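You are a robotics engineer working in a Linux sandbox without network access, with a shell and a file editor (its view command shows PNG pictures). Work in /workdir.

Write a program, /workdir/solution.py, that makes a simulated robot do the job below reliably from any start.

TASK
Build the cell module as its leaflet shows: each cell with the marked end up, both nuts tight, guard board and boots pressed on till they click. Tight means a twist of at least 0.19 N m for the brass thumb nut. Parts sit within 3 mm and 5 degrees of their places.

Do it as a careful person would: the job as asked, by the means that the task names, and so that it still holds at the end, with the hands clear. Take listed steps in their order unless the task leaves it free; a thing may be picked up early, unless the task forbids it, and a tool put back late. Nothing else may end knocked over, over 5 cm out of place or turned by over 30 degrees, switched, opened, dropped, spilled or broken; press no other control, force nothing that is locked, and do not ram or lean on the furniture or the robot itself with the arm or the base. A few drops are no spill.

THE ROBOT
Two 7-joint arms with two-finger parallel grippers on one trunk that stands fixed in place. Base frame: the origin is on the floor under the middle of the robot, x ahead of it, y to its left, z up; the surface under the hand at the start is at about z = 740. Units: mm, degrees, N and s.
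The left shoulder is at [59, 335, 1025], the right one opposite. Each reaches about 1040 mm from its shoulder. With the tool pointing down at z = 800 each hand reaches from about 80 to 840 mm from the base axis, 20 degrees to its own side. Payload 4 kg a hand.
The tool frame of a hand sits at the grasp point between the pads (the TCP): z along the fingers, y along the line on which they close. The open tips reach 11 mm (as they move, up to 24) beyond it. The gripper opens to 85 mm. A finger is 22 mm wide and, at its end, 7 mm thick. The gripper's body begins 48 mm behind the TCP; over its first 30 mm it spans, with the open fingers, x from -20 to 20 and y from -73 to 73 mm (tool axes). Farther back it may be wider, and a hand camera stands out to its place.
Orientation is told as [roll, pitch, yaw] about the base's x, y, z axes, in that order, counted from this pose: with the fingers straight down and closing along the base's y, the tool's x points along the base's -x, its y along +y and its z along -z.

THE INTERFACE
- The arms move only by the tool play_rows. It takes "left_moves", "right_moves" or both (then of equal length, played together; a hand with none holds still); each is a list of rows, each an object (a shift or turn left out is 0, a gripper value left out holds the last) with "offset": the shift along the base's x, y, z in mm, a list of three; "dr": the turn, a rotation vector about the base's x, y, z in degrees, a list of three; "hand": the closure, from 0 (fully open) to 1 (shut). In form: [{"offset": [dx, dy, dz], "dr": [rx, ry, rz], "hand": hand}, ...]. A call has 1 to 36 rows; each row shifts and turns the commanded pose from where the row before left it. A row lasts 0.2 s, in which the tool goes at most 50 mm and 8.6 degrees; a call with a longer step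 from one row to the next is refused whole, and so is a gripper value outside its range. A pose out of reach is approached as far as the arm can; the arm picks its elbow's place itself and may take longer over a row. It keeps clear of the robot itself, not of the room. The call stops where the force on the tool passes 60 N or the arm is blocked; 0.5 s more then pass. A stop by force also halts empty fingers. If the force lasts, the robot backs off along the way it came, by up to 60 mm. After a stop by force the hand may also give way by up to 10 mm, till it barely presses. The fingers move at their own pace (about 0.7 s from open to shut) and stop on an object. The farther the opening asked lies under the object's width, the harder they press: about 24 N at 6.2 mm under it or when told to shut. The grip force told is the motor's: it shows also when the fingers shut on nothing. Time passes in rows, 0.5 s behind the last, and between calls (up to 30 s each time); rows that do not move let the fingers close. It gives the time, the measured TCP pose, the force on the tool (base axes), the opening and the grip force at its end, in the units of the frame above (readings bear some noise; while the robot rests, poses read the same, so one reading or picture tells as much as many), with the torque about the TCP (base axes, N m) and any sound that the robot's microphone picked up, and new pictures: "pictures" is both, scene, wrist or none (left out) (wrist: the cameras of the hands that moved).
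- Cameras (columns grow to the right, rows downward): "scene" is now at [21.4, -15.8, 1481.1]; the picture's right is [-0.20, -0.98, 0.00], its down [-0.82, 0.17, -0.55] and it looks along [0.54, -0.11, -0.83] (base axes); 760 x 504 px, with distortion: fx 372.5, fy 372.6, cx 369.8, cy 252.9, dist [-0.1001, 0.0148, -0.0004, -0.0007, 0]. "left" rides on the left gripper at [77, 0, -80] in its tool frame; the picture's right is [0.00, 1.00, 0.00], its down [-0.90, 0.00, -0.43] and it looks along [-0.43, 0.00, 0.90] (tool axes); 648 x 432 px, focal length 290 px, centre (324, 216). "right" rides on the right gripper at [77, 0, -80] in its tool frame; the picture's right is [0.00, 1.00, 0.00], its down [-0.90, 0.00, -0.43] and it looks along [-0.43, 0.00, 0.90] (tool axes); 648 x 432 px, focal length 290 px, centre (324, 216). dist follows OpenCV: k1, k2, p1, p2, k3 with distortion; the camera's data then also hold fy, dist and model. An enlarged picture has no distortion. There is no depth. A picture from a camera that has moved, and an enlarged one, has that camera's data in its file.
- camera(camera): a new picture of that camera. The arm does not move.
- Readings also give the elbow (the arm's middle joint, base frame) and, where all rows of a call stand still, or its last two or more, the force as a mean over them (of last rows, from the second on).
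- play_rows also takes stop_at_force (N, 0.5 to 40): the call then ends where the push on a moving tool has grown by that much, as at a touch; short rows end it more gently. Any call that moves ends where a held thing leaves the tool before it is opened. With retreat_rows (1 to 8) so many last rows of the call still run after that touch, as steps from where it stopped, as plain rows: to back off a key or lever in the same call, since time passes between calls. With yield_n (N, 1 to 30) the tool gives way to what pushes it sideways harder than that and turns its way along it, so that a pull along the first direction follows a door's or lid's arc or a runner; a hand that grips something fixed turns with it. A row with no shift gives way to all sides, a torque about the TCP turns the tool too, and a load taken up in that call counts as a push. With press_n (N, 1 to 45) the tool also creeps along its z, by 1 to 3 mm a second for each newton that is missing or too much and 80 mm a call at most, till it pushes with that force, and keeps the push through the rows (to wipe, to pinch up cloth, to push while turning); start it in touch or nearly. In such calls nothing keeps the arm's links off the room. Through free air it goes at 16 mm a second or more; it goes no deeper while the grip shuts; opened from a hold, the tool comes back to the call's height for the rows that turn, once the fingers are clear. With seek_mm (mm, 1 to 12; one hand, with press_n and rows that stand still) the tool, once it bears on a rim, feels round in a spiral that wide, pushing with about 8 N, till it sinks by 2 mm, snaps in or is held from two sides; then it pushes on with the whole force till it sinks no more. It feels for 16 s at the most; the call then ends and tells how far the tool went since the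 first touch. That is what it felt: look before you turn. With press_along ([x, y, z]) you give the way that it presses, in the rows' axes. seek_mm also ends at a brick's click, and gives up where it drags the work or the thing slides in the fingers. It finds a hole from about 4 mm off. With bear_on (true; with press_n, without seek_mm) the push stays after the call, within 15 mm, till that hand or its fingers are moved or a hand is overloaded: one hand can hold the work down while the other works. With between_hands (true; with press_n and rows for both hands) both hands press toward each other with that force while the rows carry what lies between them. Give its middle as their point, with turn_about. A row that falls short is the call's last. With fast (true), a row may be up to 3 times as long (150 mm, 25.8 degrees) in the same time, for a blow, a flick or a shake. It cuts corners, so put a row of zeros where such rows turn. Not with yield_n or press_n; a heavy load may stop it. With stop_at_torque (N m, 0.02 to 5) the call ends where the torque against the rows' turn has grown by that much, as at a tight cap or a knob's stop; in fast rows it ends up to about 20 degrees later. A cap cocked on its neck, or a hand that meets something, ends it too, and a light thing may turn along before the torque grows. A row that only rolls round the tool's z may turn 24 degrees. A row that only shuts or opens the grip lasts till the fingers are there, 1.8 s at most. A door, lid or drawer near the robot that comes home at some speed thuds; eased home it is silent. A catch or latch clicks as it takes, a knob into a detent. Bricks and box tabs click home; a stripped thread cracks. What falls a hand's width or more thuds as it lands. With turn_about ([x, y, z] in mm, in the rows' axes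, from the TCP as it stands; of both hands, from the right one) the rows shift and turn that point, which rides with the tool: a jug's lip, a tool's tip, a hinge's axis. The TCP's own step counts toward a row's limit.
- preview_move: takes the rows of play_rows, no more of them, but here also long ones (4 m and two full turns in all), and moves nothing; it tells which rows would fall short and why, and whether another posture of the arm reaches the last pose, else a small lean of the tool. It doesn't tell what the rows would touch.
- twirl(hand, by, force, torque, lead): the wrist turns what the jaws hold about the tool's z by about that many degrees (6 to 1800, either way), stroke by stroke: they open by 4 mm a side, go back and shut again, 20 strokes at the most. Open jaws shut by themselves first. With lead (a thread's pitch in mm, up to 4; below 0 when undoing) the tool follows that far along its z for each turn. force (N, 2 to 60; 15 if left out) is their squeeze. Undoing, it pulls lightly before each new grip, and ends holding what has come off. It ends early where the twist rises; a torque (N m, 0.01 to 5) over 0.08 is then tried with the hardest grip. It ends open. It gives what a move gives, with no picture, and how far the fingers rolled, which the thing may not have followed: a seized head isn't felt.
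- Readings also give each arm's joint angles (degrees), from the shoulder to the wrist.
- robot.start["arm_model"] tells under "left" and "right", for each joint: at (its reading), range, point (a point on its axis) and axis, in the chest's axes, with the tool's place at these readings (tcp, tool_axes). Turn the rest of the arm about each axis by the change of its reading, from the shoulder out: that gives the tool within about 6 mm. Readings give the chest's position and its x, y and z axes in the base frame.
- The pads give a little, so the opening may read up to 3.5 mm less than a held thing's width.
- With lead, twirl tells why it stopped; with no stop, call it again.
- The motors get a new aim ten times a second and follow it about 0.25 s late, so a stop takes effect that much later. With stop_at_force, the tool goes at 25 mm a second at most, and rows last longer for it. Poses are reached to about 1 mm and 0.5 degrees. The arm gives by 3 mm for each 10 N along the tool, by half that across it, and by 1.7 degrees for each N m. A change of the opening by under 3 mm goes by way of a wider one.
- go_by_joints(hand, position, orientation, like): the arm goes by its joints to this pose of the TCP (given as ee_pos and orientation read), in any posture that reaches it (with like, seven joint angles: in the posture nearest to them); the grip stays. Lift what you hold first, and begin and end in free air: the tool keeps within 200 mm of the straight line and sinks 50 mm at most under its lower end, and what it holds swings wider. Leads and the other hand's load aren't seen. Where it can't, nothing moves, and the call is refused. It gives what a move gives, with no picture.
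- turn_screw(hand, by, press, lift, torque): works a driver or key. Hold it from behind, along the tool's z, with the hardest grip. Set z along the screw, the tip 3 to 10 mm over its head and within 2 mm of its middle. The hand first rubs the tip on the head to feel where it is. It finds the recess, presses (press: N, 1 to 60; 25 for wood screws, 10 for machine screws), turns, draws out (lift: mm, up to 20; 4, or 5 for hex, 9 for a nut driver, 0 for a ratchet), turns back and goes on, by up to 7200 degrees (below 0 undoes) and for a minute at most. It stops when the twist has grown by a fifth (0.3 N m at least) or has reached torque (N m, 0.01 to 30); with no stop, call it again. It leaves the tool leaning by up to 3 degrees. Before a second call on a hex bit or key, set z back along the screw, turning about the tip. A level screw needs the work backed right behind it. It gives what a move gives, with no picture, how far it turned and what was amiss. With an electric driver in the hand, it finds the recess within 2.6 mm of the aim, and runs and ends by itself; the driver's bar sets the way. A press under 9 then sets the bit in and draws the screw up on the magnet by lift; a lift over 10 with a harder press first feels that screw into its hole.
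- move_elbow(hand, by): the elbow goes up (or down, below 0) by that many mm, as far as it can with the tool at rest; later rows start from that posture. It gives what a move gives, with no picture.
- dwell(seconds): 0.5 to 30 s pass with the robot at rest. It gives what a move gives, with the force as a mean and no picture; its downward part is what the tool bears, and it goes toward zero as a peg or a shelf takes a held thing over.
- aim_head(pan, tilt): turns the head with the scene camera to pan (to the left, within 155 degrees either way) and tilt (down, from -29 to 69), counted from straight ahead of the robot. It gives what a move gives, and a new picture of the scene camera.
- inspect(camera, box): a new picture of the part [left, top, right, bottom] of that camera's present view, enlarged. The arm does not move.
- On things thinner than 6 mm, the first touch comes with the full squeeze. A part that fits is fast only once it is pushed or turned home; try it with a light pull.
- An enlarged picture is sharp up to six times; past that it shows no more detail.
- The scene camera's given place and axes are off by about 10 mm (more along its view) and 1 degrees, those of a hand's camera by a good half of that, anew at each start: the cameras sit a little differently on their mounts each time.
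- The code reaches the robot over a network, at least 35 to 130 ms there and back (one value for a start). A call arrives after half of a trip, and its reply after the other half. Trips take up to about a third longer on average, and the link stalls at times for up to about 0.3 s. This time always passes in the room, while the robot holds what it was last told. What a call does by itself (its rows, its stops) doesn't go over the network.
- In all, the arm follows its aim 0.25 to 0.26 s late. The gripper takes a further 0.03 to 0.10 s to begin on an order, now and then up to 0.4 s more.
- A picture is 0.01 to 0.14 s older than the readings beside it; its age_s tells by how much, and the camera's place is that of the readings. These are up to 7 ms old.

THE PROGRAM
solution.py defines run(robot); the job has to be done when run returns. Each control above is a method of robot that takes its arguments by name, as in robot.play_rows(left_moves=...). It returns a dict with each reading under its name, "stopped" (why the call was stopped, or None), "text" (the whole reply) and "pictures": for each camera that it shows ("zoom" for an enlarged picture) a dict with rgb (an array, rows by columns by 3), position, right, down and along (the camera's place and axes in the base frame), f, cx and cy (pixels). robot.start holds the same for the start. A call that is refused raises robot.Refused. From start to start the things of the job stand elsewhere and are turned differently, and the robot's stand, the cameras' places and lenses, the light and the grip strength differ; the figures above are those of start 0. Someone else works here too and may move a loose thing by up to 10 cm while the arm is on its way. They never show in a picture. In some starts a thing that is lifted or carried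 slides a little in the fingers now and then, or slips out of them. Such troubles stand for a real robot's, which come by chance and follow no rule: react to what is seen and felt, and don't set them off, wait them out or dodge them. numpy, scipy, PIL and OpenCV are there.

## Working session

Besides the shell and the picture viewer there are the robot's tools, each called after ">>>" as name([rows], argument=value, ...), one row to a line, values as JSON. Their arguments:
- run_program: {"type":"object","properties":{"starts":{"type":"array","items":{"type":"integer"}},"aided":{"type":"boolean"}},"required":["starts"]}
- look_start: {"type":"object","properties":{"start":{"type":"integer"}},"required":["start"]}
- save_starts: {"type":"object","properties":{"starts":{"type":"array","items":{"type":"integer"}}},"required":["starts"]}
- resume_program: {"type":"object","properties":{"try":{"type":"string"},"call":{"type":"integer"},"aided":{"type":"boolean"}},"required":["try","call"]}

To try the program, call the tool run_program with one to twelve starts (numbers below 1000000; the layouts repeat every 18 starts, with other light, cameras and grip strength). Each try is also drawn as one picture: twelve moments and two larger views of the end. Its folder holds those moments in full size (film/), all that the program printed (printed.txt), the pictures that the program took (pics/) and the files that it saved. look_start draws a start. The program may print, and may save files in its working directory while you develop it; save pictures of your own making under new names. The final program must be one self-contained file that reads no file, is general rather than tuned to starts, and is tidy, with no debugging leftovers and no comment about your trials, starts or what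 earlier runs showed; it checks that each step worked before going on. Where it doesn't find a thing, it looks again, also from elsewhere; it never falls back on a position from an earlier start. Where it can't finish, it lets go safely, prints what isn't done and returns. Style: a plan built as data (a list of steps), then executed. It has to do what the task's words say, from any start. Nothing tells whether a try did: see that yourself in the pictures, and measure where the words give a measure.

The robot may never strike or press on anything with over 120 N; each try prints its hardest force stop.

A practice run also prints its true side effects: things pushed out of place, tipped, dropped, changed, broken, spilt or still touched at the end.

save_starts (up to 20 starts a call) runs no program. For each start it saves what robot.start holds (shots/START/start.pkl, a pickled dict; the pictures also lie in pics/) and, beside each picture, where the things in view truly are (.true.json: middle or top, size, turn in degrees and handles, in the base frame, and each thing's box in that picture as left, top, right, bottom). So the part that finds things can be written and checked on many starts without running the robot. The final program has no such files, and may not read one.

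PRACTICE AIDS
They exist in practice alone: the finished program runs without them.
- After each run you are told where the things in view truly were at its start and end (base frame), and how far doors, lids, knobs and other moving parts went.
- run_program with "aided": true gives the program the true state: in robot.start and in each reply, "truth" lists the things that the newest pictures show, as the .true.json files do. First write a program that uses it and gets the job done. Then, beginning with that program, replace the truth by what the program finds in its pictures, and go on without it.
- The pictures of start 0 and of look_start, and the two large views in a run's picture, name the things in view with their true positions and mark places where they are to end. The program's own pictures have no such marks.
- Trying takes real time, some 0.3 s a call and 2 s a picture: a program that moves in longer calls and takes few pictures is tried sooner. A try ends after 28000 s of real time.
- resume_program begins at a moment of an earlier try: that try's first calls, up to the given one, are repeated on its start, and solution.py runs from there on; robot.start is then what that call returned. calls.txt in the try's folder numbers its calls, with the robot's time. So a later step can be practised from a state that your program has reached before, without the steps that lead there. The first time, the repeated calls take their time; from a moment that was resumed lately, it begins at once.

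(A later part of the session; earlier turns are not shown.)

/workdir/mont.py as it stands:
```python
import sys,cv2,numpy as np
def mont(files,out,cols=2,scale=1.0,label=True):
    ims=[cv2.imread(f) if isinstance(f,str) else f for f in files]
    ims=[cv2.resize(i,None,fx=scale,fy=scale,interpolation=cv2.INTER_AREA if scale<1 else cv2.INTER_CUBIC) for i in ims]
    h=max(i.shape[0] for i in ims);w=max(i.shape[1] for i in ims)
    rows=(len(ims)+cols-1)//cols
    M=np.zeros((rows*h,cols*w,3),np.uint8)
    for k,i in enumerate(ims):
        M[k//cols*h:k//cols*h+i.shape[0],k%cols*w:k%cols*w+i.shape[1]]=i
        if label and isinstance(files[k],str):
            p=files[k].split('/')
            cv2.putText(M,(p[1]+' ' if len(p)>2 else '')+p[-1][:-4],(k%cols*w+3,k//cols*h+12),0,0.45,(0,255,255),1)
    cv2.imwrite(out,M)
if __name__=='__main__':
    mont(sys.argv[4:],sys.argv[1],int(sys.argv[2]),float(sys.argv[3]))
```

```bash
cd /workdir; ls runs/035_start124 runs/035_start124/pics | head -60; ls runs/035_start124/pics | wc -l; sed -n 55,130p runs/035_start124/calls.txt | tr '\n' ';'; cat src/c_vision.py
```

```text
runs/035_start124:
calls.txt
film
film.png
pics
printed.txt
solution.py

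runs/035_start124/pics:
000_left.json
000_left.png
000_right.json
000_right.png
000_scene.json
000_scene.png
004_scene.json
004_scene.png
005_zoom.json
005_zoom.png
006_scene.json
006_scene.png
007_zoom.json
007_zoom.png
008_zoom.json
008_zoom.png
009_zoom.json
009_zoom.png
010_zoom.json
010_zoom.png
013_zoom.json
013_zoom.png
016_zoom.json
016_zoom.png
018_zoom.json
018_zoom.png
021_zoom.json
021_zoom.png
023_zoom.json
023_zoom.png
026_zoom.json
026_zoom.png
028_zoom.json
028_zoom.png
033_zoom.json
033_zoom.png
036_zoom.json
036_zoom.png
038_zoom.json
038_zoom.png
041_zoom.json
041_zoom.png
043_zoom.json
043_zoom.png
046_zoom.json
046_zoom.png
048_zoom.json
048_zoom.png
051_zoom.json
051_zoom.png
055_zoom.json
400
55 158.6 s inspect;56 163.0 s play_rows;57 163.0 s inspect;58 172.6 s play_rows;59 172.7 s inspect;60 180.8 s play_rows;61 183.7 s play_rows;62 183.8 s inspect;63 187.9 s play_rows;64 187.9 s inspect;65 192.1 s play_rows;66 192.1 s inspect;67 195.8 s play_rows;68 195.9 s inspect;69 199.2 s play_rows;70 205.6 s play_rows;71 207.1 s play_rows;72 209.0 s play_rows;73 210.7 s play_rows;74 213.7 s play_rows;75 215.3 s play_rows;76 217.1 s play_rows;77 218.8 s play_rows;78 220.6 s play_rows;79 222.2 s play_rows;80 224.0 s play_rows;81 225.6 s play_rows;82 227.6 s play_rows;83 228.9 s play_rows;84 234.9 s play_rows;85 242.0 s play_rows;86 242.2 s inspect;87 250.7 s play_rows;88 253.9 s play_rows;89 255.3 s play_rows;90 255.5 s inspect;91 259.9 s play_rows;92 260.2 s inspect;93 264.6 s play_rows;94 265.1 s inspect;95 269.2 s play_rows;96 269.4 s inspect;97 302.8 s play_rows;98 308.4 s play_rows;99 310.2 s play_rows;100 311.9 s play_rows;101 314.9 s play_rows;102 316.4 s play_rows;103 318.1 s play_rows;104 319.7 s play_rows;105 321.6 s play_rows;106 323.3 s play_rows;107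 325.1 s play_rows;108 326.7 s play_rows;109 328.7 s play_rows;110 330.1 s play_rows;111 336.0 s play_rows;112 342.2 s play_rows;113 342.6 s inspect;114 351.0 s play_rows;115 354.1 s play_rows;116 354.4 s inspect;117 359.1 s play_rows;118 359.4 s inspect;119 364.1 s play_rows;120 364.6 s inspect;121 368.8 s play_rows;122 369.1 s inspect;123 403.0 s play_rows;124 404.7 s play_rows;125 406.5 s play_rows;126 409.5 s play_rows;127 411.0 s play_rows;128 412.8 s play_rows;129 414.3 s play_rows;130 416.1 s play_rows;# ---------------------------------------------------------------- pictures

CAMERA_MOUNT = pose((77, 0, -80), rot(-25.5 * Y) @ rot(90 * Z))
NEAR = (3, 2, 1.2, 0.8)
FAR, WIDE = (5, 4, *NEAR), (12, 8, 6, 5, 4, *NEAR)
LOOSE, SLIDING = (20, 20, 20, 30, 30, 30), (10, 10, 0.02, 0.01, 0.01, 5)
STANCES = ('upright', 'lying', 'leaning')
HUES = {'red': (-20, 11, 0.4), 'copper': (11, 29, 0.35), 'brass': (29, 48, 0.35), 'yellow': (41, 62, 0.35),
        'green': (105, 158, 0.28), 'teal': (158, 195, 0.2), 'blue': (200, 225, 0.25)}


class Item:
    """A thing on the table or in the module."""

    def __init__(self, kind, frame):
        self.kind, self.pose, self.model = kind, frame, MODELS[kind]

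    @property
    def centre(self):
        return apply(self.pose, self.model.middle)

    @property
    def solids(self):
        return self.model.solids.moved(self.pose)

    def has_room(self, things, leeway=0):
        """Whether it keeps out of the table and the other things. It may stand in the mat's tray, and cloth gives way."""
        core, hollow = apply(self.pose, self.model.core), ('shirts', 'mat' if self.kind in IN_TRAY else None)
        if any(thing.kind == self.kind and length(thing.centre - self.centre) < 10 for thing in things):
            return False
        firm = solids_of(thing for thing in things if thing.kind not in hollow)
        return core[:, 2].min() > TABLE - 2 - leeway and firm.near(self.centre, self.model.radius).distance(core).min() > -0.5 - leeway

    def air(self, things):
        """How far it is from resting on the table or on one of the things."""
        hull = apply(self.pose, self.model.hull)
        return abs(min(hull[:, 2].min() - TABLE, solids_of(things).near(self.centre, self.model.radius + 5).distance(hull).min()))


def without(things, item):
    return [thing for thing in things if thing is not item]


def solids_of(things, but=None):
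    return Solids.union(thing.solids for thing in without(things, but))


class Camera:
    """What is learnt about a camera: how it sits on its mount, and its colour cast."""

    def __init__(self):
        self.correction = np.eye(4)
        self.balance = np.ones(3, np.float32)


class View:
    """A picture with the place of its camera."""

    def __init__(self, camera, picture, mount=None, blockers=Solids.union([])):
        self.camera, self.rgb, self.blockers = camera, picture['rgb'], blockers
        axes = Rotation.from_matrix(np.column_stack([picture[k] for k in ('right', 'down', 'along')])).as_matrix()
        self.given = pose(picture['position'], axes) if mount is None else mount
        self.f, self.centre = picture['f'], np.array([picture['cx'], picture['cy']]) - 0.5
        self.size = np.array(self.rgb.shape[1::-1])

    @property
    def frame(self):
        return self.given @ self.camera.correction

    @property
    def eye(self):
        return self.frame[:3, 3]

    def project(self, points):
        """Pixels and depths of points."""
        local = apply(inverse(self.frame), points)
        depth = np.maximum(local[..., 2], 1)
        return local[..., :2] * (self.f / depth[..., None]) + self.centre, depth

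    def plane(self, corner, scale):
        """The mapping to pixels from a level grid with this corner and spacing."""
        to_ray = self.frame[:3, :3].T @ np.column_stack([X * scale, Y * scale, corner - self.eye])
        return np.array([[self.f, 0, self.centre[0]], [0, self.f, self.centre[1]], [0, 0, 1]]) @ to_ray

    def shows(self, pixels, margin=2):
        return ((pixels > margin) & (pixels < self.size - 1 - margin)).all(axis=-1)

    @cached_property
    def tones(self):
        """Log brightness and two colour differences: edges look alike in light and in shade."""
        logs = np.log(cv2.GaussianBlur(self.rgb.astype(np.float32), (0, 0), 0.7) + 25)
        return logs @ np.float32([[0.3, 0.5, 0.2], [0.8, -0.8, 0], [0.4, 0.4, -0.8]]).T

    @cached_property
    def colours(self):
        """For each pixel, one bit for each of COLOURS that it may be."""
        smooth = cv2.GaussianBlur(self.rgb, (0, 0), 0.7) * self.camera.balance
        hue, strength, value = cv2.split(cv2.cvtColor(smooth, cv2.COLOR_RGB2HSV))
        masks = {name: ((hue - low) % 360 < high - low) & (strength > least) & (strength * value > 0.09)
                 for name, (low, high, least) in HUES.items()}
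        patch = np.ones((int(26 * self.f / (self.eye[2] - TABLE)) | 1,) * 2)
        masks['black'] = (value < 0.55) & (strength * value < 0.1)
        masks['grey'] = (value > 0.42) & (strength < 0.25)
        masks['metal'] = masks['grey'] | masks['black'] | masks['blue']
        masks['dark'] = masks['black'] & (value < 0.72 * cv2.morphologyEx(value, cv2.MORPH_CLOSE, patch))
        masks['white'] = masks['grey'] & (value > np.maximum(1.22 * cv2.morphologyEx(value, cv2.MORPH_OPEN, patch), 1))
        return sum(masks[name].astype(np.uint16) << bit for bit, name in enumerate(COLOURS) if name)


Matches = namedtuple('Matches', 'points normals errors weights samples')
Agreement = namedtuple('Agreement', 'edges colours samples')


def in_sight(item, view, points, facing, others):
    """Indices of those points of an item that the view shows."""
    samples = np.flatnonzero(facing & view.shows(view.project(points)[0]))
    if len(samples) == 0:
        return samples
    sight = item.centre + unit(view.eye - item.centre) * np.arange(0, 300, 20)[:, None]
    nearby = Solids.union([others, view.blockers]).near(sight, item.model.radius + 12)
    return samples[~Solids.union([item.solids, nearby]).hides(points[samples], view.eye)]


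def match_edges(item, view, reach, others):
    """Looks across each visible edge of an item, up to reach mm, for the edge in the picture."""
    model, eye = item.model, view.eye
    local, facing = model.outline(apply(inverse(item.pose), eye))
    points = apply(item.pose, local)
    samples = in_sight(item, view, points + unit(eye - points) * np.minimum(model.limbs, 3)[:, None], facing, others)
    if len(samples) < 8:
        return None
    points = points[samples]
    pixels = view.project(points)[0]
    normals = unit(np.cross(model.tangents[samples] @ item.pose[:3, :3].T, points - eye))
    across = unit((normals @ view.frame[:3, :3])[:, :2])
    scale = dot(view.project(points + 0.1 * normals)[0] - pixels, across) / 0.1
    span = max(reach * np.median(scale), 2.0)
    steps = np.arange(-np.ceil(span) - 2, np.ceil(span) + 2.1, 0.5)
    line = pixels[:, None] + across[:, None] * steps[:, None]
    strips = np.array([cv2.remap(view.tones, (line + side * across[:, None, ::-1] * [1, -1]).astype(np.float32), None,
                                 cv2.INTER_LINEAR, borderMode=cv2.BORDER_REPLICATE) for side in (-1.2, 0, 1.2)])
    slope = length((strips[:, :, 2:] - strips[:, :, :-2]).mean(axis=0))
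    slope *= slope ** 2 / (slope ** 2 + 0.7 * length(strips[2] - strips[0])[:, 1:-1] ** 2 + 1e-9)
    left, middle, right, steps = slope[:, :-2], slope[:, 1:-1], slope[:, 2:], steps[2:-2]
    merit = ((middle >= left) & (middle > right)) * middle / (middle + 0.08) * np.exp(-0.7 * (steps / span) ** 2)
    row, best = np.arange(len(samples)), merit.argmax(axis=1)
    left, middle, right = left[row, best], middle[row, best], right[row, best]
    found = steps[best] + 0.25 * np.clip((right - left) / np.maximum(2 * middle - left - right, 1e-6), -1, 1)
    weights = (merit[row, best] > 0) * middle ** 2 / (middle ** 2 + 0.025 ** 2)
    return Matches(points, normals * scale[:, None], found, weights, samples)


def refine(groups, views, things, reaches=NEAR, slack=LOOSE, axes=np.eye(3), cameras=()):
    """Fits groups of items, each moving as one body, and the mounts of the given cameras to the edges in the views.

    things may hide them; slack is how far a group may be off, in mm along the three axes and in degrees about them.
    """
    others = {item: solids_of(things, item) for group in groups for item in group}
    prior = np.concatenate([np.tile(slack, len(groups)), np.tile(LOOSE, len(cameras))]) ** -2.0
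    total = np.zeros(len(prior))
    for reach in reaches:
        blocks = []
        for (index, group), view in itertools.product(enumerate(groups), views):
            for found in filter(None, (match_edges(item, view, reach, others[item]) for item in group)):
                rows = np.zeros((len(found.errors), len(prior) // 6, 2, 3))
                rows[:, index] = sensitivity(found, group[0].centre) @ axes
                if view.camera in cameras:
                    rows[:, len(groups) + cameras.index(view.camera)] = -sensitivity(found, view.eye) @ view.frame[:3, :3]
                noise = np.hypot(0.5, 0.25 * reach * length(found.normals))
                blocks.append((rows.reshape(len(noise), -1) / noise[:, None], found.errors / noise, found.weights))
        if not blocks:
            return
        rows, errors, weights = map(np.concatenate, zip(*blocks))
        step = np.zeros(len(prior))
        for width in (3, 2, 1.5, 1):
            trust = weights / (1 + ((errors - rows @ step) / width) ** 2) ** 2
            step = np.linalg.solve(rows.T @ (rows * trust[:, None]) + np.diag(prior), rows.T @ (errors * trust) - prior * total)
        total += step
        for group, change in zip(groups, step.reshape(-1, 6)):
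            motion = pose(group[0].centre + axes @ change[:3], rot(axes @ change[3:])) @ pose(-group[0].centre)
            for item in group:
                item.pose = motion @ item.pose
        for camera, change in zip(cameras, step.reshape(-1, 6)[len(groups):]):
            camera.correction = camera.correction @ pose(change[:3], rot(change[3:]))


def sensitivity(found, pivot):
    """By how many pixels each matched edge moves for a millimetre of shift and a degree of turn about a pivot."""
    return np.stack([found.normals, np.radians(np.cross(found.points - pivot, found.normals))], axis=1)


def table_features(view, middle):
    """Corner features of a view laid flat on the table: places there, descriptors and rays."""
    axes, scale = view.frame[:3, :3], 0.8
    corners = (np.array([[0, 0], [1, 0], [0, 1], [1, 1]]) * view.size - view.centre) / view.f
    rays = np.column_stack([corners, np.ones(4)]) @ axes.T
    ground = view.eye + rays * ((TABLE + 20 - view.eye[2]) / np.minimum(rays[:, 2:], -0.2))
    low, high = (np.clip(end, middle - 480, middle + 480) for end in (ground.min(axis=0), ground.max(axis=0)))
    to_ray = axes.T @ np.column_stack([X * scale, Y * scale, [low[0], low[1], TABLE + 20] - view.eye])
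    to_pixel = np.array([[view.f, 0, view.centre[0]], [0, view.f, view.centre[1]], [0, 0, 1]]) @ to_ray
    grey = np.uint8(255 * (cv2.cvtColor(view.rgb, cv2.COLOR_RGB2GRAY) / 255) ** 0.7)
    size = tuple(int(side) + 16 for side in (high - low)[:2] / scale)
    flat, inside = (cv2.warpPerspective(image, to_pixel, size, flags=cv2.INTER_LINEAR | cv2.WARP_INVERSE_MAP, borderMode=mode)
                    for image, mode in ((grey, cv2.BORDER_REPLICATE), (np.ones_like(grey), cv2.BORDER_CONSTANT)))
    sift = cv2.SIFT_create(contrastThreshold=0.015)
    spots = {(*k.pt, k.size, k.octave) for k in sift.detect(flat, cv2.erode(inside, np.ones((15, 15)))) if k.size < 20}
    spots, descriptors = sift.compute(flat, [cv2.KeyPoint(x, y, width, 0, 0, octave) for x, y, width, octave in sorted(spots)])
    spots = np.reshape([(k.pt[0] - 0.25, k.pt[1] - 0.25, 1) for k in spots], (-1, 3))
    return spots[:, :2] * scale + low[:2], descriptors, unit(spots @ to_ray.T)


def calibrate_mounts(views, middle):
    """Finds the camera corrections with which the rays to the same features meet."""
    cameras = list(dict.fromkeys(view.camera for view in views))
    features = [table_features(view, middle) for view in views]
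    pairs = []
    for (i, a), (j, b) in itertools.combinations(enumerate(features), 2):
        if length(views[i].eye - views[j].eye) < 20 or min(len(a[0]), len(b[0])) < 2:
            continue
        close = np.uint8(length(a[0][:, None] - b[0]) < 70)
        for best in cv2.BFMatcher().knnMatch(a[1], b[1], 2, mask=close):
            if len(best) == 2 and best[0].distance < min(220, 0.75 * best[1].distance):
                pairs.append((i, j, a[2][best[0].queryIdx], b[2][best[0].trainIdx]))
    first, second, first_ray, second_ray = map(np.array, zip(*pairs))
    given, owner = np.array([view.given for view in views]), [cameras.index(view.camera) for view in views]

    def corrections(values):
        return pose(values.reshape(-1, 6)[:, :3], rot(values.reshape(-1, 6)[:, 3:] / 10))

    def misses(values):
        frames = given @ corrections(values)[owner]
        a, b = frames[first], frames[second]
        normal = unit(np.cross(dot(a[:, :3, :3], first_ray[:, None]), dot(b[:, :3, :3], second_ray[:, None])))
        return np.append(dot(b[:, :3, 3] - a[:, :3, 3], normal), 0.02 * values)

    values = np.zeros(6 * len(cameras))
    for width in (5, 2, 1, 0.5, 0.25):
        values = least_squares(misses, values, loss='cauchy', f_scale=width, max_nfev=30).x
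    for camera, correction in zip(cameras, corrections(values)):
        camera.correction = correction


def balance_colours(views):
    """Scales each camera's colours so that the table comes out a neutral grey of 1."""
    for camera in {view.camera for view in views}:
        pixels = np.concatenate([view.rgb[::6, ::6].reshape(-1, 3) for view in views if view.camera is camera]) + 1.0
        weakest = pixels.min(axis=1)
        camera.balance = np.float32(1 / np.median(pixels[weakest > 0.68 * np.percentile(weakest, 85)], axis=0))


def agreement(item, views, things):
    """How well an item's edges and its colours agree with the views, each from 0 to 1, and how many edge samples are in sight."""
    edges, colours, hits = [], [], []
    model, others = item.model, solids_of(things, item)
    skin, normals = apply(item.pose, model.skin), model.normals @ item.pose[:3, :3].T
    for view in views:
        found = match_edges(item, view, 1, others)
        if found is None:
            continue
        edges.append(found.weights * np.exp(-found.errors ** 2 / (0.8 + 0.3 * dot(found.normals, found.normals))))
        samples = in_sight(item, view, skin, (dot(normals, unit(view.eye - skin)) > 0.3) & (model.colours > 0), others)
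        column, row = np.round(view.project(skin[samples])[0]).astype(int).T
        colours.append(model.colours[samples])
        hits.append(view.colours[row, column] >> shaded(model.colours, normals)[samples] & 1)
    if not edges:
        return Agreement(0, 0, 0)
    edges, colours, hits = map(np.concatenate, (edges, colours, hits))
    shares = [(hits[colours == colour].sum() + 1) / (np.sum(colours == colour) + 2) for colour in {*colours, model.key}]
    return Agreement(edges.sum() / (len(edges) + 20), (np.mean(shares) + min(shares)) / 2, len(edges))


def shaded(colours, normals):
    """White shows as such only where the light falls on it."""
    return np.where((colours == COLOURS.index('white')) & (normals[:, 2] < 0.6), COLOURS.index('grey'), colours)


def quality(item, views, things):
    return np.prod(agreement(item, views, things)[:2]) * (1 + 0.05 * item.pose[2, 2])


def is_seen(item, views, things):
    edges, colours, _ = agreement(item, views, things)
    return edges * max(colours + 0.6, 0.85) > 0.4


def turned_over(item, views, others, slack):
    """A part refitted the other way up, and how many times likelier that is."""
    if item.kind in EITHER_WAY_UP or item.kind not in HOLDS:
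        return item, 0
    trials, merits = [Item(item.kind, item.pose), Item(item.kind, item.pose @ item.model.flip)], []
    refine([[trial] for trial in trials], views, others, NEAR, slack)
    for trial in trials:
        edges, colours, samples = agreement(trial, views, others)
        merits.append(edges * samples ** 0.25 * colours ** 0.5 * np.interp(trial.air(others), (1, 4), (1, 0.76)))
    return trials[1], merits[1] / (merits[0] + 1e-6)


def is_there(item, views, things):
    """Whether the views show an item as it is thought to be, and not rather the other way up."""
    others = without(things, item)
    return is_seen(item, views, others) and turned_over(item, views, others, (2, 2, 2, 3, 3, 3))[1] < 1.08 + 0.1 / len(views)


def is_missed(item, views, things):
    """Whether the views should show an item and do not."""
    return agreement(item, views, things).samples > 25 and not is_there(item, views, things)


def stance_of(frame):
    return 'upright' if abs(frame[2, 2]) > 0.99 else 'lying' if abs(frame[2, 2]) < 0.1 else 'leaning'


class Finder:
    """Finds parts in a region by the share of the views that see each colour at each place in space."""

    GRID = 2.5

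    def __init__(self, views, middle, half):
        self.views, self.corner = views, middle[:2] - half
        self.size = tuple(int(2 * side / self.GRID) for side in np.broadcast_to(half, 2))
        self.layers = {}

    def shows(self, item):
        return sum(view.shows(view.project(item.centre)[0], 10) for view in self.views) > 2

    def layer(self, level):
        """For each colour and each place at one height, the percentage of the views that see it there."""
        if level not in self.layers:
            counts = np.zeros((len(COLOURS), *self.size[::-1]), np.uint8)
            for view in self.views:
                bits = cv2.warpPerspective(view.colours | 1, view.plane((*self.corner, TABLE + level * self.GRID), self.GRID),
                                           self.size, flags=cv2.INTER_NEAREST | cv2.WARP_INVERSE_MAP)
                for colour, count in enumerate(counts):
                    count += bits & 1 << colour > 0
            self.layers[level] = np.uint8(counts * (100 / np.float32(counts[0] + 0.4)))
        return self.layers[level]

    @staticmethod
    def template(model, axes):
        """Places round a turned model's middle, the colour to be seen at each, and its weight."""
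        normals = model.normals @ axes.T
        bare = (normals[:, 2] > -0.2) & (model.colours > 0) & ~model.solids.hides(model.skin, 5000 * axes[2])
        points, normals = (model.skin[bare] - model.middle) @ axes.T, normals[bare]
        colours, key = shaded(model.colours[bare], normals), points[model.colours[bare] == model.key]
        shares = {colour: np.sum(colours == colour) ** 0.15 for colour in set(colours) if COLOURS[colour] not in ('grey', 'metal')}
        rows = []
        for colour, share in shares.items():
            picked = np.random.default_rng(0).permutation(np.flatnonzero(colours == colour))[:int(20 + model.radius / 3)]
            rows += [(points[i] - normals[i] * (1, 1, 0), colour, share / sum(shares.values()) / len(picked)) for i in picked]
        outward = ring(1, 0.4 / (1 + model.radius / 100))
        for out in outward:
            rows.append((key[np.argmax(key @ (out + 0.1 * Z) - 0.05 * length(key[:, :2]))] + out * (4 + model.radius / 60),
                         model.key, -0.5 / len(outward)))
        return rows

    def score(self, model, axes, height):
        total = np.zeros(self.size[::-1], np.float32)
        rows, columns = total.shape
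        for point, colour, weight in self.template(model, axes):
            x, y, level = np.round((point + Z * (height - TABLE)) / self.GRID).astype(int)
            if abs(x) < columns and abs(y) < rows:
                total[max(-y, 0):rows - y, max(-x, 0):columns - x] += (
                    np.float32(weight / 100) * self.layer(level)[colour, max(y, 0):rows + y, max(x, 0):columns + x])
        return total

    def guesses(self, model, frames, known):
        """For the likeliest places in turn, poses that a part may have there; frames are the heights and orientations to try."""
        spots = np.dstack(np.meshgrid(*map(np.arange, self.size))) * self.GRID + self.corner
        floor = Relief(solids_of(known)).under(spots)
        scores = np.array([np.float16(self.score(model, frame[:3, :3], frame[2, 3]) * (floor < frame[2, 3] + 3)) for frame in frames])
        best = scores.max(axis=0).astype(np.float32)
        while best.max() > 0.15:
            row, column = np.unravel_index(best.argmax(), best.shape)
            away = length(spots - spots[row, column])
            best *= np.where(away < 6 + model.radius / 10, 0, np.where(away < 6 + model.radius, 0.7, 1))
            patch = slice(max(row - 2, 0), row + 3), slice(max(column - 2, 0), column + 3)
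            around, poses = scores[(..., *patch)].reshape(len(frames), -1), []
            for index in np.argsort(-around.max(axis=1)):
                frame = shifted(frames[index], (*spots[patch].reshape(-1, 2)[around[index].argmax()], 0)) @ pose(-model.middle)
                if all(model.turn_between(frame, other) > 600 / model.radius for other in poses):
                    poses.append(frame)
                if len(poses) > 90 / model.radius:
                    break
            yield poses

    def settle(self, item, known):
        """The part fitted to the views from a guess, either way up, with its quality."""
        refine([[item]], self.views, known, (16, 12, 12, 8, 8, 6) if item.model.radius > 100 else (8, 6), SLIDING)
        refine([[item]], self.views, known, FAR)
        other, odds = turned_over(item, self.views, known, LOOSE)
        if odds > 1 + 0.08 * item.pose[2, 2]:
            item = other
        return quality(item, self.views, known) * item.has_room(known), item

    def best_of(self, items, known):
        return max((self.settle(item, known) for item in items), key=lambda pair: pair[0])

    def reconsider(self, item, things):
        """Refits a stubby part, which looks much alike from all sides, from each way in which it may lie."""
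        poses = pose(item.centre, np.array([np.eye(3), *tipped(60, 45 * Y, 90 * Y)])) @ pose(-item.model.middle)
        merit, best = self.best_of([Item(item.kind, frame) for frame in poses], without(things, item))
        if merit > 1.15 * quality(item, self.views, things):
            item.pose = best.pose

    def find(self, kind, count, known, stances=STANCES, heights=None, doubt=0.45):
        """Up to count parts of a kind that are none of the known things, the best ones first."""
        model, stock, sure, likely = MODELS[kind], KIT[kind], [], []
        frames = [pose(Z * (TABLE + height - ((model.hull - model.middle) @ axes[2]).min()), axes)
                  for height in heights or stock.heights for axes in stock.orientations]
        for pool in filter(None, ([frame for frame in frames if stance_of(frame) == stance] for stance in stances)):
            places = ([item for item in (Item(kind, frame) for frame in poses) if item.has_room(known + sure, 4)]
                      for poses in itertools.islice(self.guesses(model, pool, known + sure), 100))
            for place in itertools.islice(filter(None, places), count - len(sure) + 5):
                merit, item = self.best_of(place, known + sure)
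                if merit > stock.sure and stance_of(item.pose) != 'leaning':
                    sure.append(item)
                elif merit > (1 - doubt) * stock.sure:
                    likely.append((merit, item))
                if len(sure) == count:
                    return sure
        for _, item in sorted(likely, key=lambda pair: -pair[0]):
            if len(sure) < count and item.has_room(sure):
                sure.append(item)
        return sure
```

```bash
cd /workdir; ls runs/035_start124/pics | grep png | tr '\n' ' ' | cut -c1-1500; P=runs/035_start124/pics; python mont.py /tmp/m.jpg 3 0.5 $P/062_zoom.png $P/064_zoom.png $P/066_zoom.png $P/068_zoom.png $P/086_zoom.png $P/090_zoom.png; cat src/b_models.py
```

```text
000_left.png 000_right.png 000_scene.png 004_scene.png 005_zoom.png 006_scene.png 007_zoom.png 008_zoom.png 009_zoom.png 010_zoom.png 013_zoom.png 016_zoom.png 018_zoom.png 021_zoom.png 023_zoom.png 026_zoom.png 028_zoom.png 033_zoom.png 036_zoom.png 038_zoom.png 041_zoom.png 043_zoom.png 046_zoom.png 048_zoom.png 051_zoom.png 055_zoom.png 058_zoom.png 060_zoom.png 064_zoom.png 068_zoom.png 070_zoom.png 073_zoom.png 076_zoom.png 080_zoom.png 082_zoom.png 084_zoom.png 087_zoom.png 108_zoom.png 113_zoom.png 115_zoom.png 118_zoom.png 120_zoom.png 140_zoom.png 143_zoom.png 145_zoom.png 148_zoom.png 150_zoom.png 167_zoom.png 170_zoom.png 173_zoom.png 175_zoom.png 177_zoom.png 196_zoom.png 199_zoom.png 201_zoom.png 204_zoom.png 206_zoom.png 220_zoom.png 224_zoom.png 226_zoom.png 228_zoom.png 230_zoom.png 249_zoom.png 252_zoom.png 254_zoom.png 256_zoom.png 258_zoom.png 278_zoom.png 282_zoom.png 284_zoom.png 286_zoom.png 288_zoom.png 290_zoom.png 293_zoom.png 296_zoom.png 298_zoom.png 300_zoom.png 304_zoom.png 307_zoom.png 309_zoom.png 311_zoom.png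 313_zoom.png 316_zoom.png 319_zoom.png 321_zoom.png 323_zoom.png 325_zoom.png 327_scene.png 328_zoom.png 329_zoom.png 330_zoom.png 331_zoom.png 333_zoom.png 335_zoom.png 337_zoom.png 340_zoom.png 342_zoom.png 344_zoom.png 346_zoom.png 350_zoom.png 352_zoom.png 354_zoom.png 356_zoom.png 358_zoom.png 360_zoom.png 362_zoom.png 364_zoom.png 366_zoom.png 369_zoom.png 371_zoom.png 373_zoom.png 376_zoom.png 384_zoom.png 385_zoom.png 394_zoom.png 
# ---------------------------------------------------------------- the kit

COLOURS = [None, 'teal', 'red', 'yellow', 'brass', 'copper', 'green', 'blue', 'black', 'dark', 'white', 'grey', 'metal']
COLUMNS, ROWS, POSTS = (-42, -14, 14, 42), (-21, 21), (-72, 72)
SOCKETS = list(itertools.product(COLUMNS, ROWS))
TERMINALS = {'red': (101, -26), 'black': (-101, -26)}


def boot(colour):
    return Model(colour, 1.5, [rod(18, 0, 18.1, colour, dome=0.8, slopes=(38, 90)),
                               rod(10.6, 5, 21, colour, dome=0.8, slopes=(0, 38)), rod(7.5, 0, 0)])


MODELS = {
    'mat': Model('blue', 8, [box(330, 580, 0, 6, 'blue'), box(263, 101, 6, 18, 'grey', -6.5, 216),
                             box(30, 60, 6, 14, None, 11, -92), *(box(6, 34, 6, 16, None, x, y) for x in (-5, 27) for y in (4, 89)),
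                             *(rod(5, 6, 22, None, -122, y) for y in (-241, -175))]),
    'bin': Model('grey', 8, [box(322, 465, 0, 85, 'grey')]),
    'shirts': Model('blue', 12, [box(330, 274, 0, 34, 'blue')]),
    'leaflet': Model('yellow', 6, [box(320, 420, 0, 10, None, 114, 120), box(62, 147, 10, 10, 'metal'),
                                   box(38, 110, 10, 10, 'yellow'), box(24, 36, 10, 10), rod(14, 10, 10, 'red', -17.5, -64.5)]),
    'base': Model('red', 4, [box(230, 100, 0, 11, 'metal'), box(112.2, 71.8, 11, 33.5, 'black'), rod(10, 33.5, 33.5),
                             *(rod(23.4, 33.5, 33.5, None, x, y) for x, y in SOCKETS),
                             *(rod(5.6, 11, 110.5, None, x, dome=2.7) for x in POSTS),
                             *(rod(20.6, 11, 15.2, colour, *at) for colour, at in TERMINALS.items()),
                             *(rod(6, 15.2, 30.7, None, *at, dome=2.9) for at in TERMINALS.values())]),
    'cover': Model('yellow', 4, [box(172, 54, 20, 26, 'yellow'), box(30, 8, 26, 35, 'black'),
                                 *(box(104, 14, 9, 20, None, 0, y) for y in (-20, 20)),
                                 *(rod(17, 0, 20, None, x) for x in POSTS), *(rod(7.4, 26, 26, None, x) for x in POSTS)]),
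    'holder': Model('black', 4, [box(113, 72, 0, 12, 'black'), box(168, 26, 0, 12, 'black'),
                                 *(rod(6, 12, 29, 'black', x, dome=2.9) for x in COLUMNS),
                                 *(rod(22, 12, 12, None, x, y) for x, y in SOCKETS),
                                 *(rod(7, 12, 12, None, x) for x in POSTS)]),
    'cell': Model('teal', 2.5, [rod(21, 0, 70, 'teal'), rod(17.6, 70, 70, 'red'), rod(8.4, 70, 70), rod(17.6, 0, 0, 'metal')]),
    'plate': Model('copper', 3, [box(48, 56, 0, 2, 'copper'), *(rod(7.5, 2, 2, None, x) for x in (-14, 14))]),
    'board': Model('green', 2.5, [box(22, 1, 0, 6), box(30, 8, 6, 8.4), box(56, 34, 8.4, 10, 'green'),
                                  box(44, 30.5, 10, 18, 'metal'), box(36, 20, 18, 18, 'grey')]),
    'sensor': Model('yellow', 1.5, [rod(7, 0, 28, 'metal'), rod(12, 28, 46, 'yellow')]),
    'nut': Model('brass', 2, [rod(15, 0, 4), rod(25, 4, 14, 'brass'), rod(6.2, 14, 14), rod(7, 0, 0)]),
    'red boot': boot('red'),
    'black boot': boot('dark'),
    'sleeve': Model('white', 2, [rod(16, 0, 50, 'white'), rod(7.6, 50, 50), rod(7.6, 0, 0)]),
}

SURROUNDINGS = {'bin': pose((0, -563.5, 0)), 'shirts': pose((-49, 470, 0))}
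IN_TRAY, EITHER_WAY_UP, STUBBY = ('cell', 'sensor'), ('sleeve', 'plate'), ('nut', 'red boot', 'black boot')

TUMBLED = [rot(heading * Z) @ rot(tilt * Y) for tilt in range(0, 181, 15)
           for heading in spread(180, 15 / max(np.sin(np.radians(tilt)), 0.01))]


def level(step, turn=180):
    """Orientations of a part that lies flat."""
    return [rot(yaw * Z) for yaw in range(0, turn, step)]


def tipped(step, *tilts):
    """Orientations of a part that is tilted about its own axes."""
    return [yaw @ rot(tilt) for yaw in level(step, 360) for tilt in tilts]


Stock = namedtuple('Stock', 'count orientations heights sure', defaults=[0.46])
KIT = {
    'mat': Stock(1, level(2, 360), [0], 0.3),
    'leaflet': Stock(1, [rot(yaw * Z) @ rot(-61 * Y) for yaw in range(-30, 31, 2)], [-2]),
    'base': Stock(1, level(4, 360), [3]),
    'cover': Stock(1, level(5) + tipped(10, 30 * X, 60 * X, 90 * X, 159 * X, 20 * Y, 40 * Y), [4]),
    'holder': Stock(1, level(5) + tipped(10, 30 * X, 60 * X, 90 * X, 155 * X, 20 * Y, 40 * Y), [4]),
    'cell': Stock(8, TUMBLED, [4]),
    'plate': Stock(2, level(10) + tipped(20, 25 * X, 25 * Y, 65 * X, 65 * Y), [3, 16]),
    'board': Stock(1, level(10) + tipped(12, 28 * X, 60 * X, 95 * X, 140 * X, 180 * X, 45 * Y, 90 * Y, 140 * Y), [6]),
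    'sensor': Stock(1, TUMBLED, [3]),
    'nut': Stock(2, TUMBLED, [3]),
    'red boot': Stock(1, TUMBLED, [3]),
    'black boot': Stock(1, TUMBLED, [3]),
    'sleeve': Stock(2, TUMBLED, [3]),
}

[ WARN:0@0.007] global loadsave.cpp:275 findDecoder imread_('runs/035_start124/pics/062_zoom.png'): can't open/read file: check file path/integrity
[ WARN:0@0.014] global loadsave.cpp:275 findDecoder imread_('runs/035_start124/pics/066_zoom.png'): can't open/read file: check file path/integrity
[ WARN:0@0.021] global loadsave.cpp:275 findDecoder imread_('runs/035_start124/pics/086_zoom.png'): can't open/read file: check file path/integrity
[ WARN:0@0.021] global loadsave.cpp:275 findDecoder imread_('runs/035_start124/pics/090_zoom.png'): can't open/read file: check file path/integrity
Traceback (most recent call last):
  File "/workdir/mont.py", line 15, in <module>
    mont(sys.argv[4:],sys.argv[1],int(sys.argv[2]),float(sys.argv[3]))
    ~~~~^^^^^^^^^^^^^^^^^^^^^^^^^^^^^^^^^^^^^^^^^^^^^^^^^^^^^^^^^^^^^^
  File "/workdir/mont.py", line 4, in mont
    ims=[cv2.resize(i,None,fx=scale,fy=scale,interpolation=cv2.INTER_AREA if scale<1 else cv2.INTER_CUBIC) for i in ims]
         ~~~~~~~~~~^^^^^^^^^^^^^^^^^^^^^^^^^^^^^^^^^^^^^^^^^^^^^^^^^^^^^^^^^^^^^^^^^^^^^^^^^^^^^^^^^^^^^^^
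cv2.error: OpenCV(4.12.0) /io/opencv/modules/imgproc/src/resize.cpp:4208: error: (-215:Assertion failed) !ssize.empty() in function 'resize'
```

View /tmp/m.jpg

```text
The path /tmp/m.jpg does not exist. Please provide a valid path.
```

```bash
cd /workdir; P=runs/035_start124/pics; python mont.py /tmp/m.jpg 3 0.5 $P/080_zoom.png $P/082_zoom.png $P/084_zoom.png $P/087_zoom.png $P/076_zoom.png $P/005_zoom.png $P/108_zoom.png $P/278_zoom.png $P/282_zoom.png
```

```text
(no output)
```

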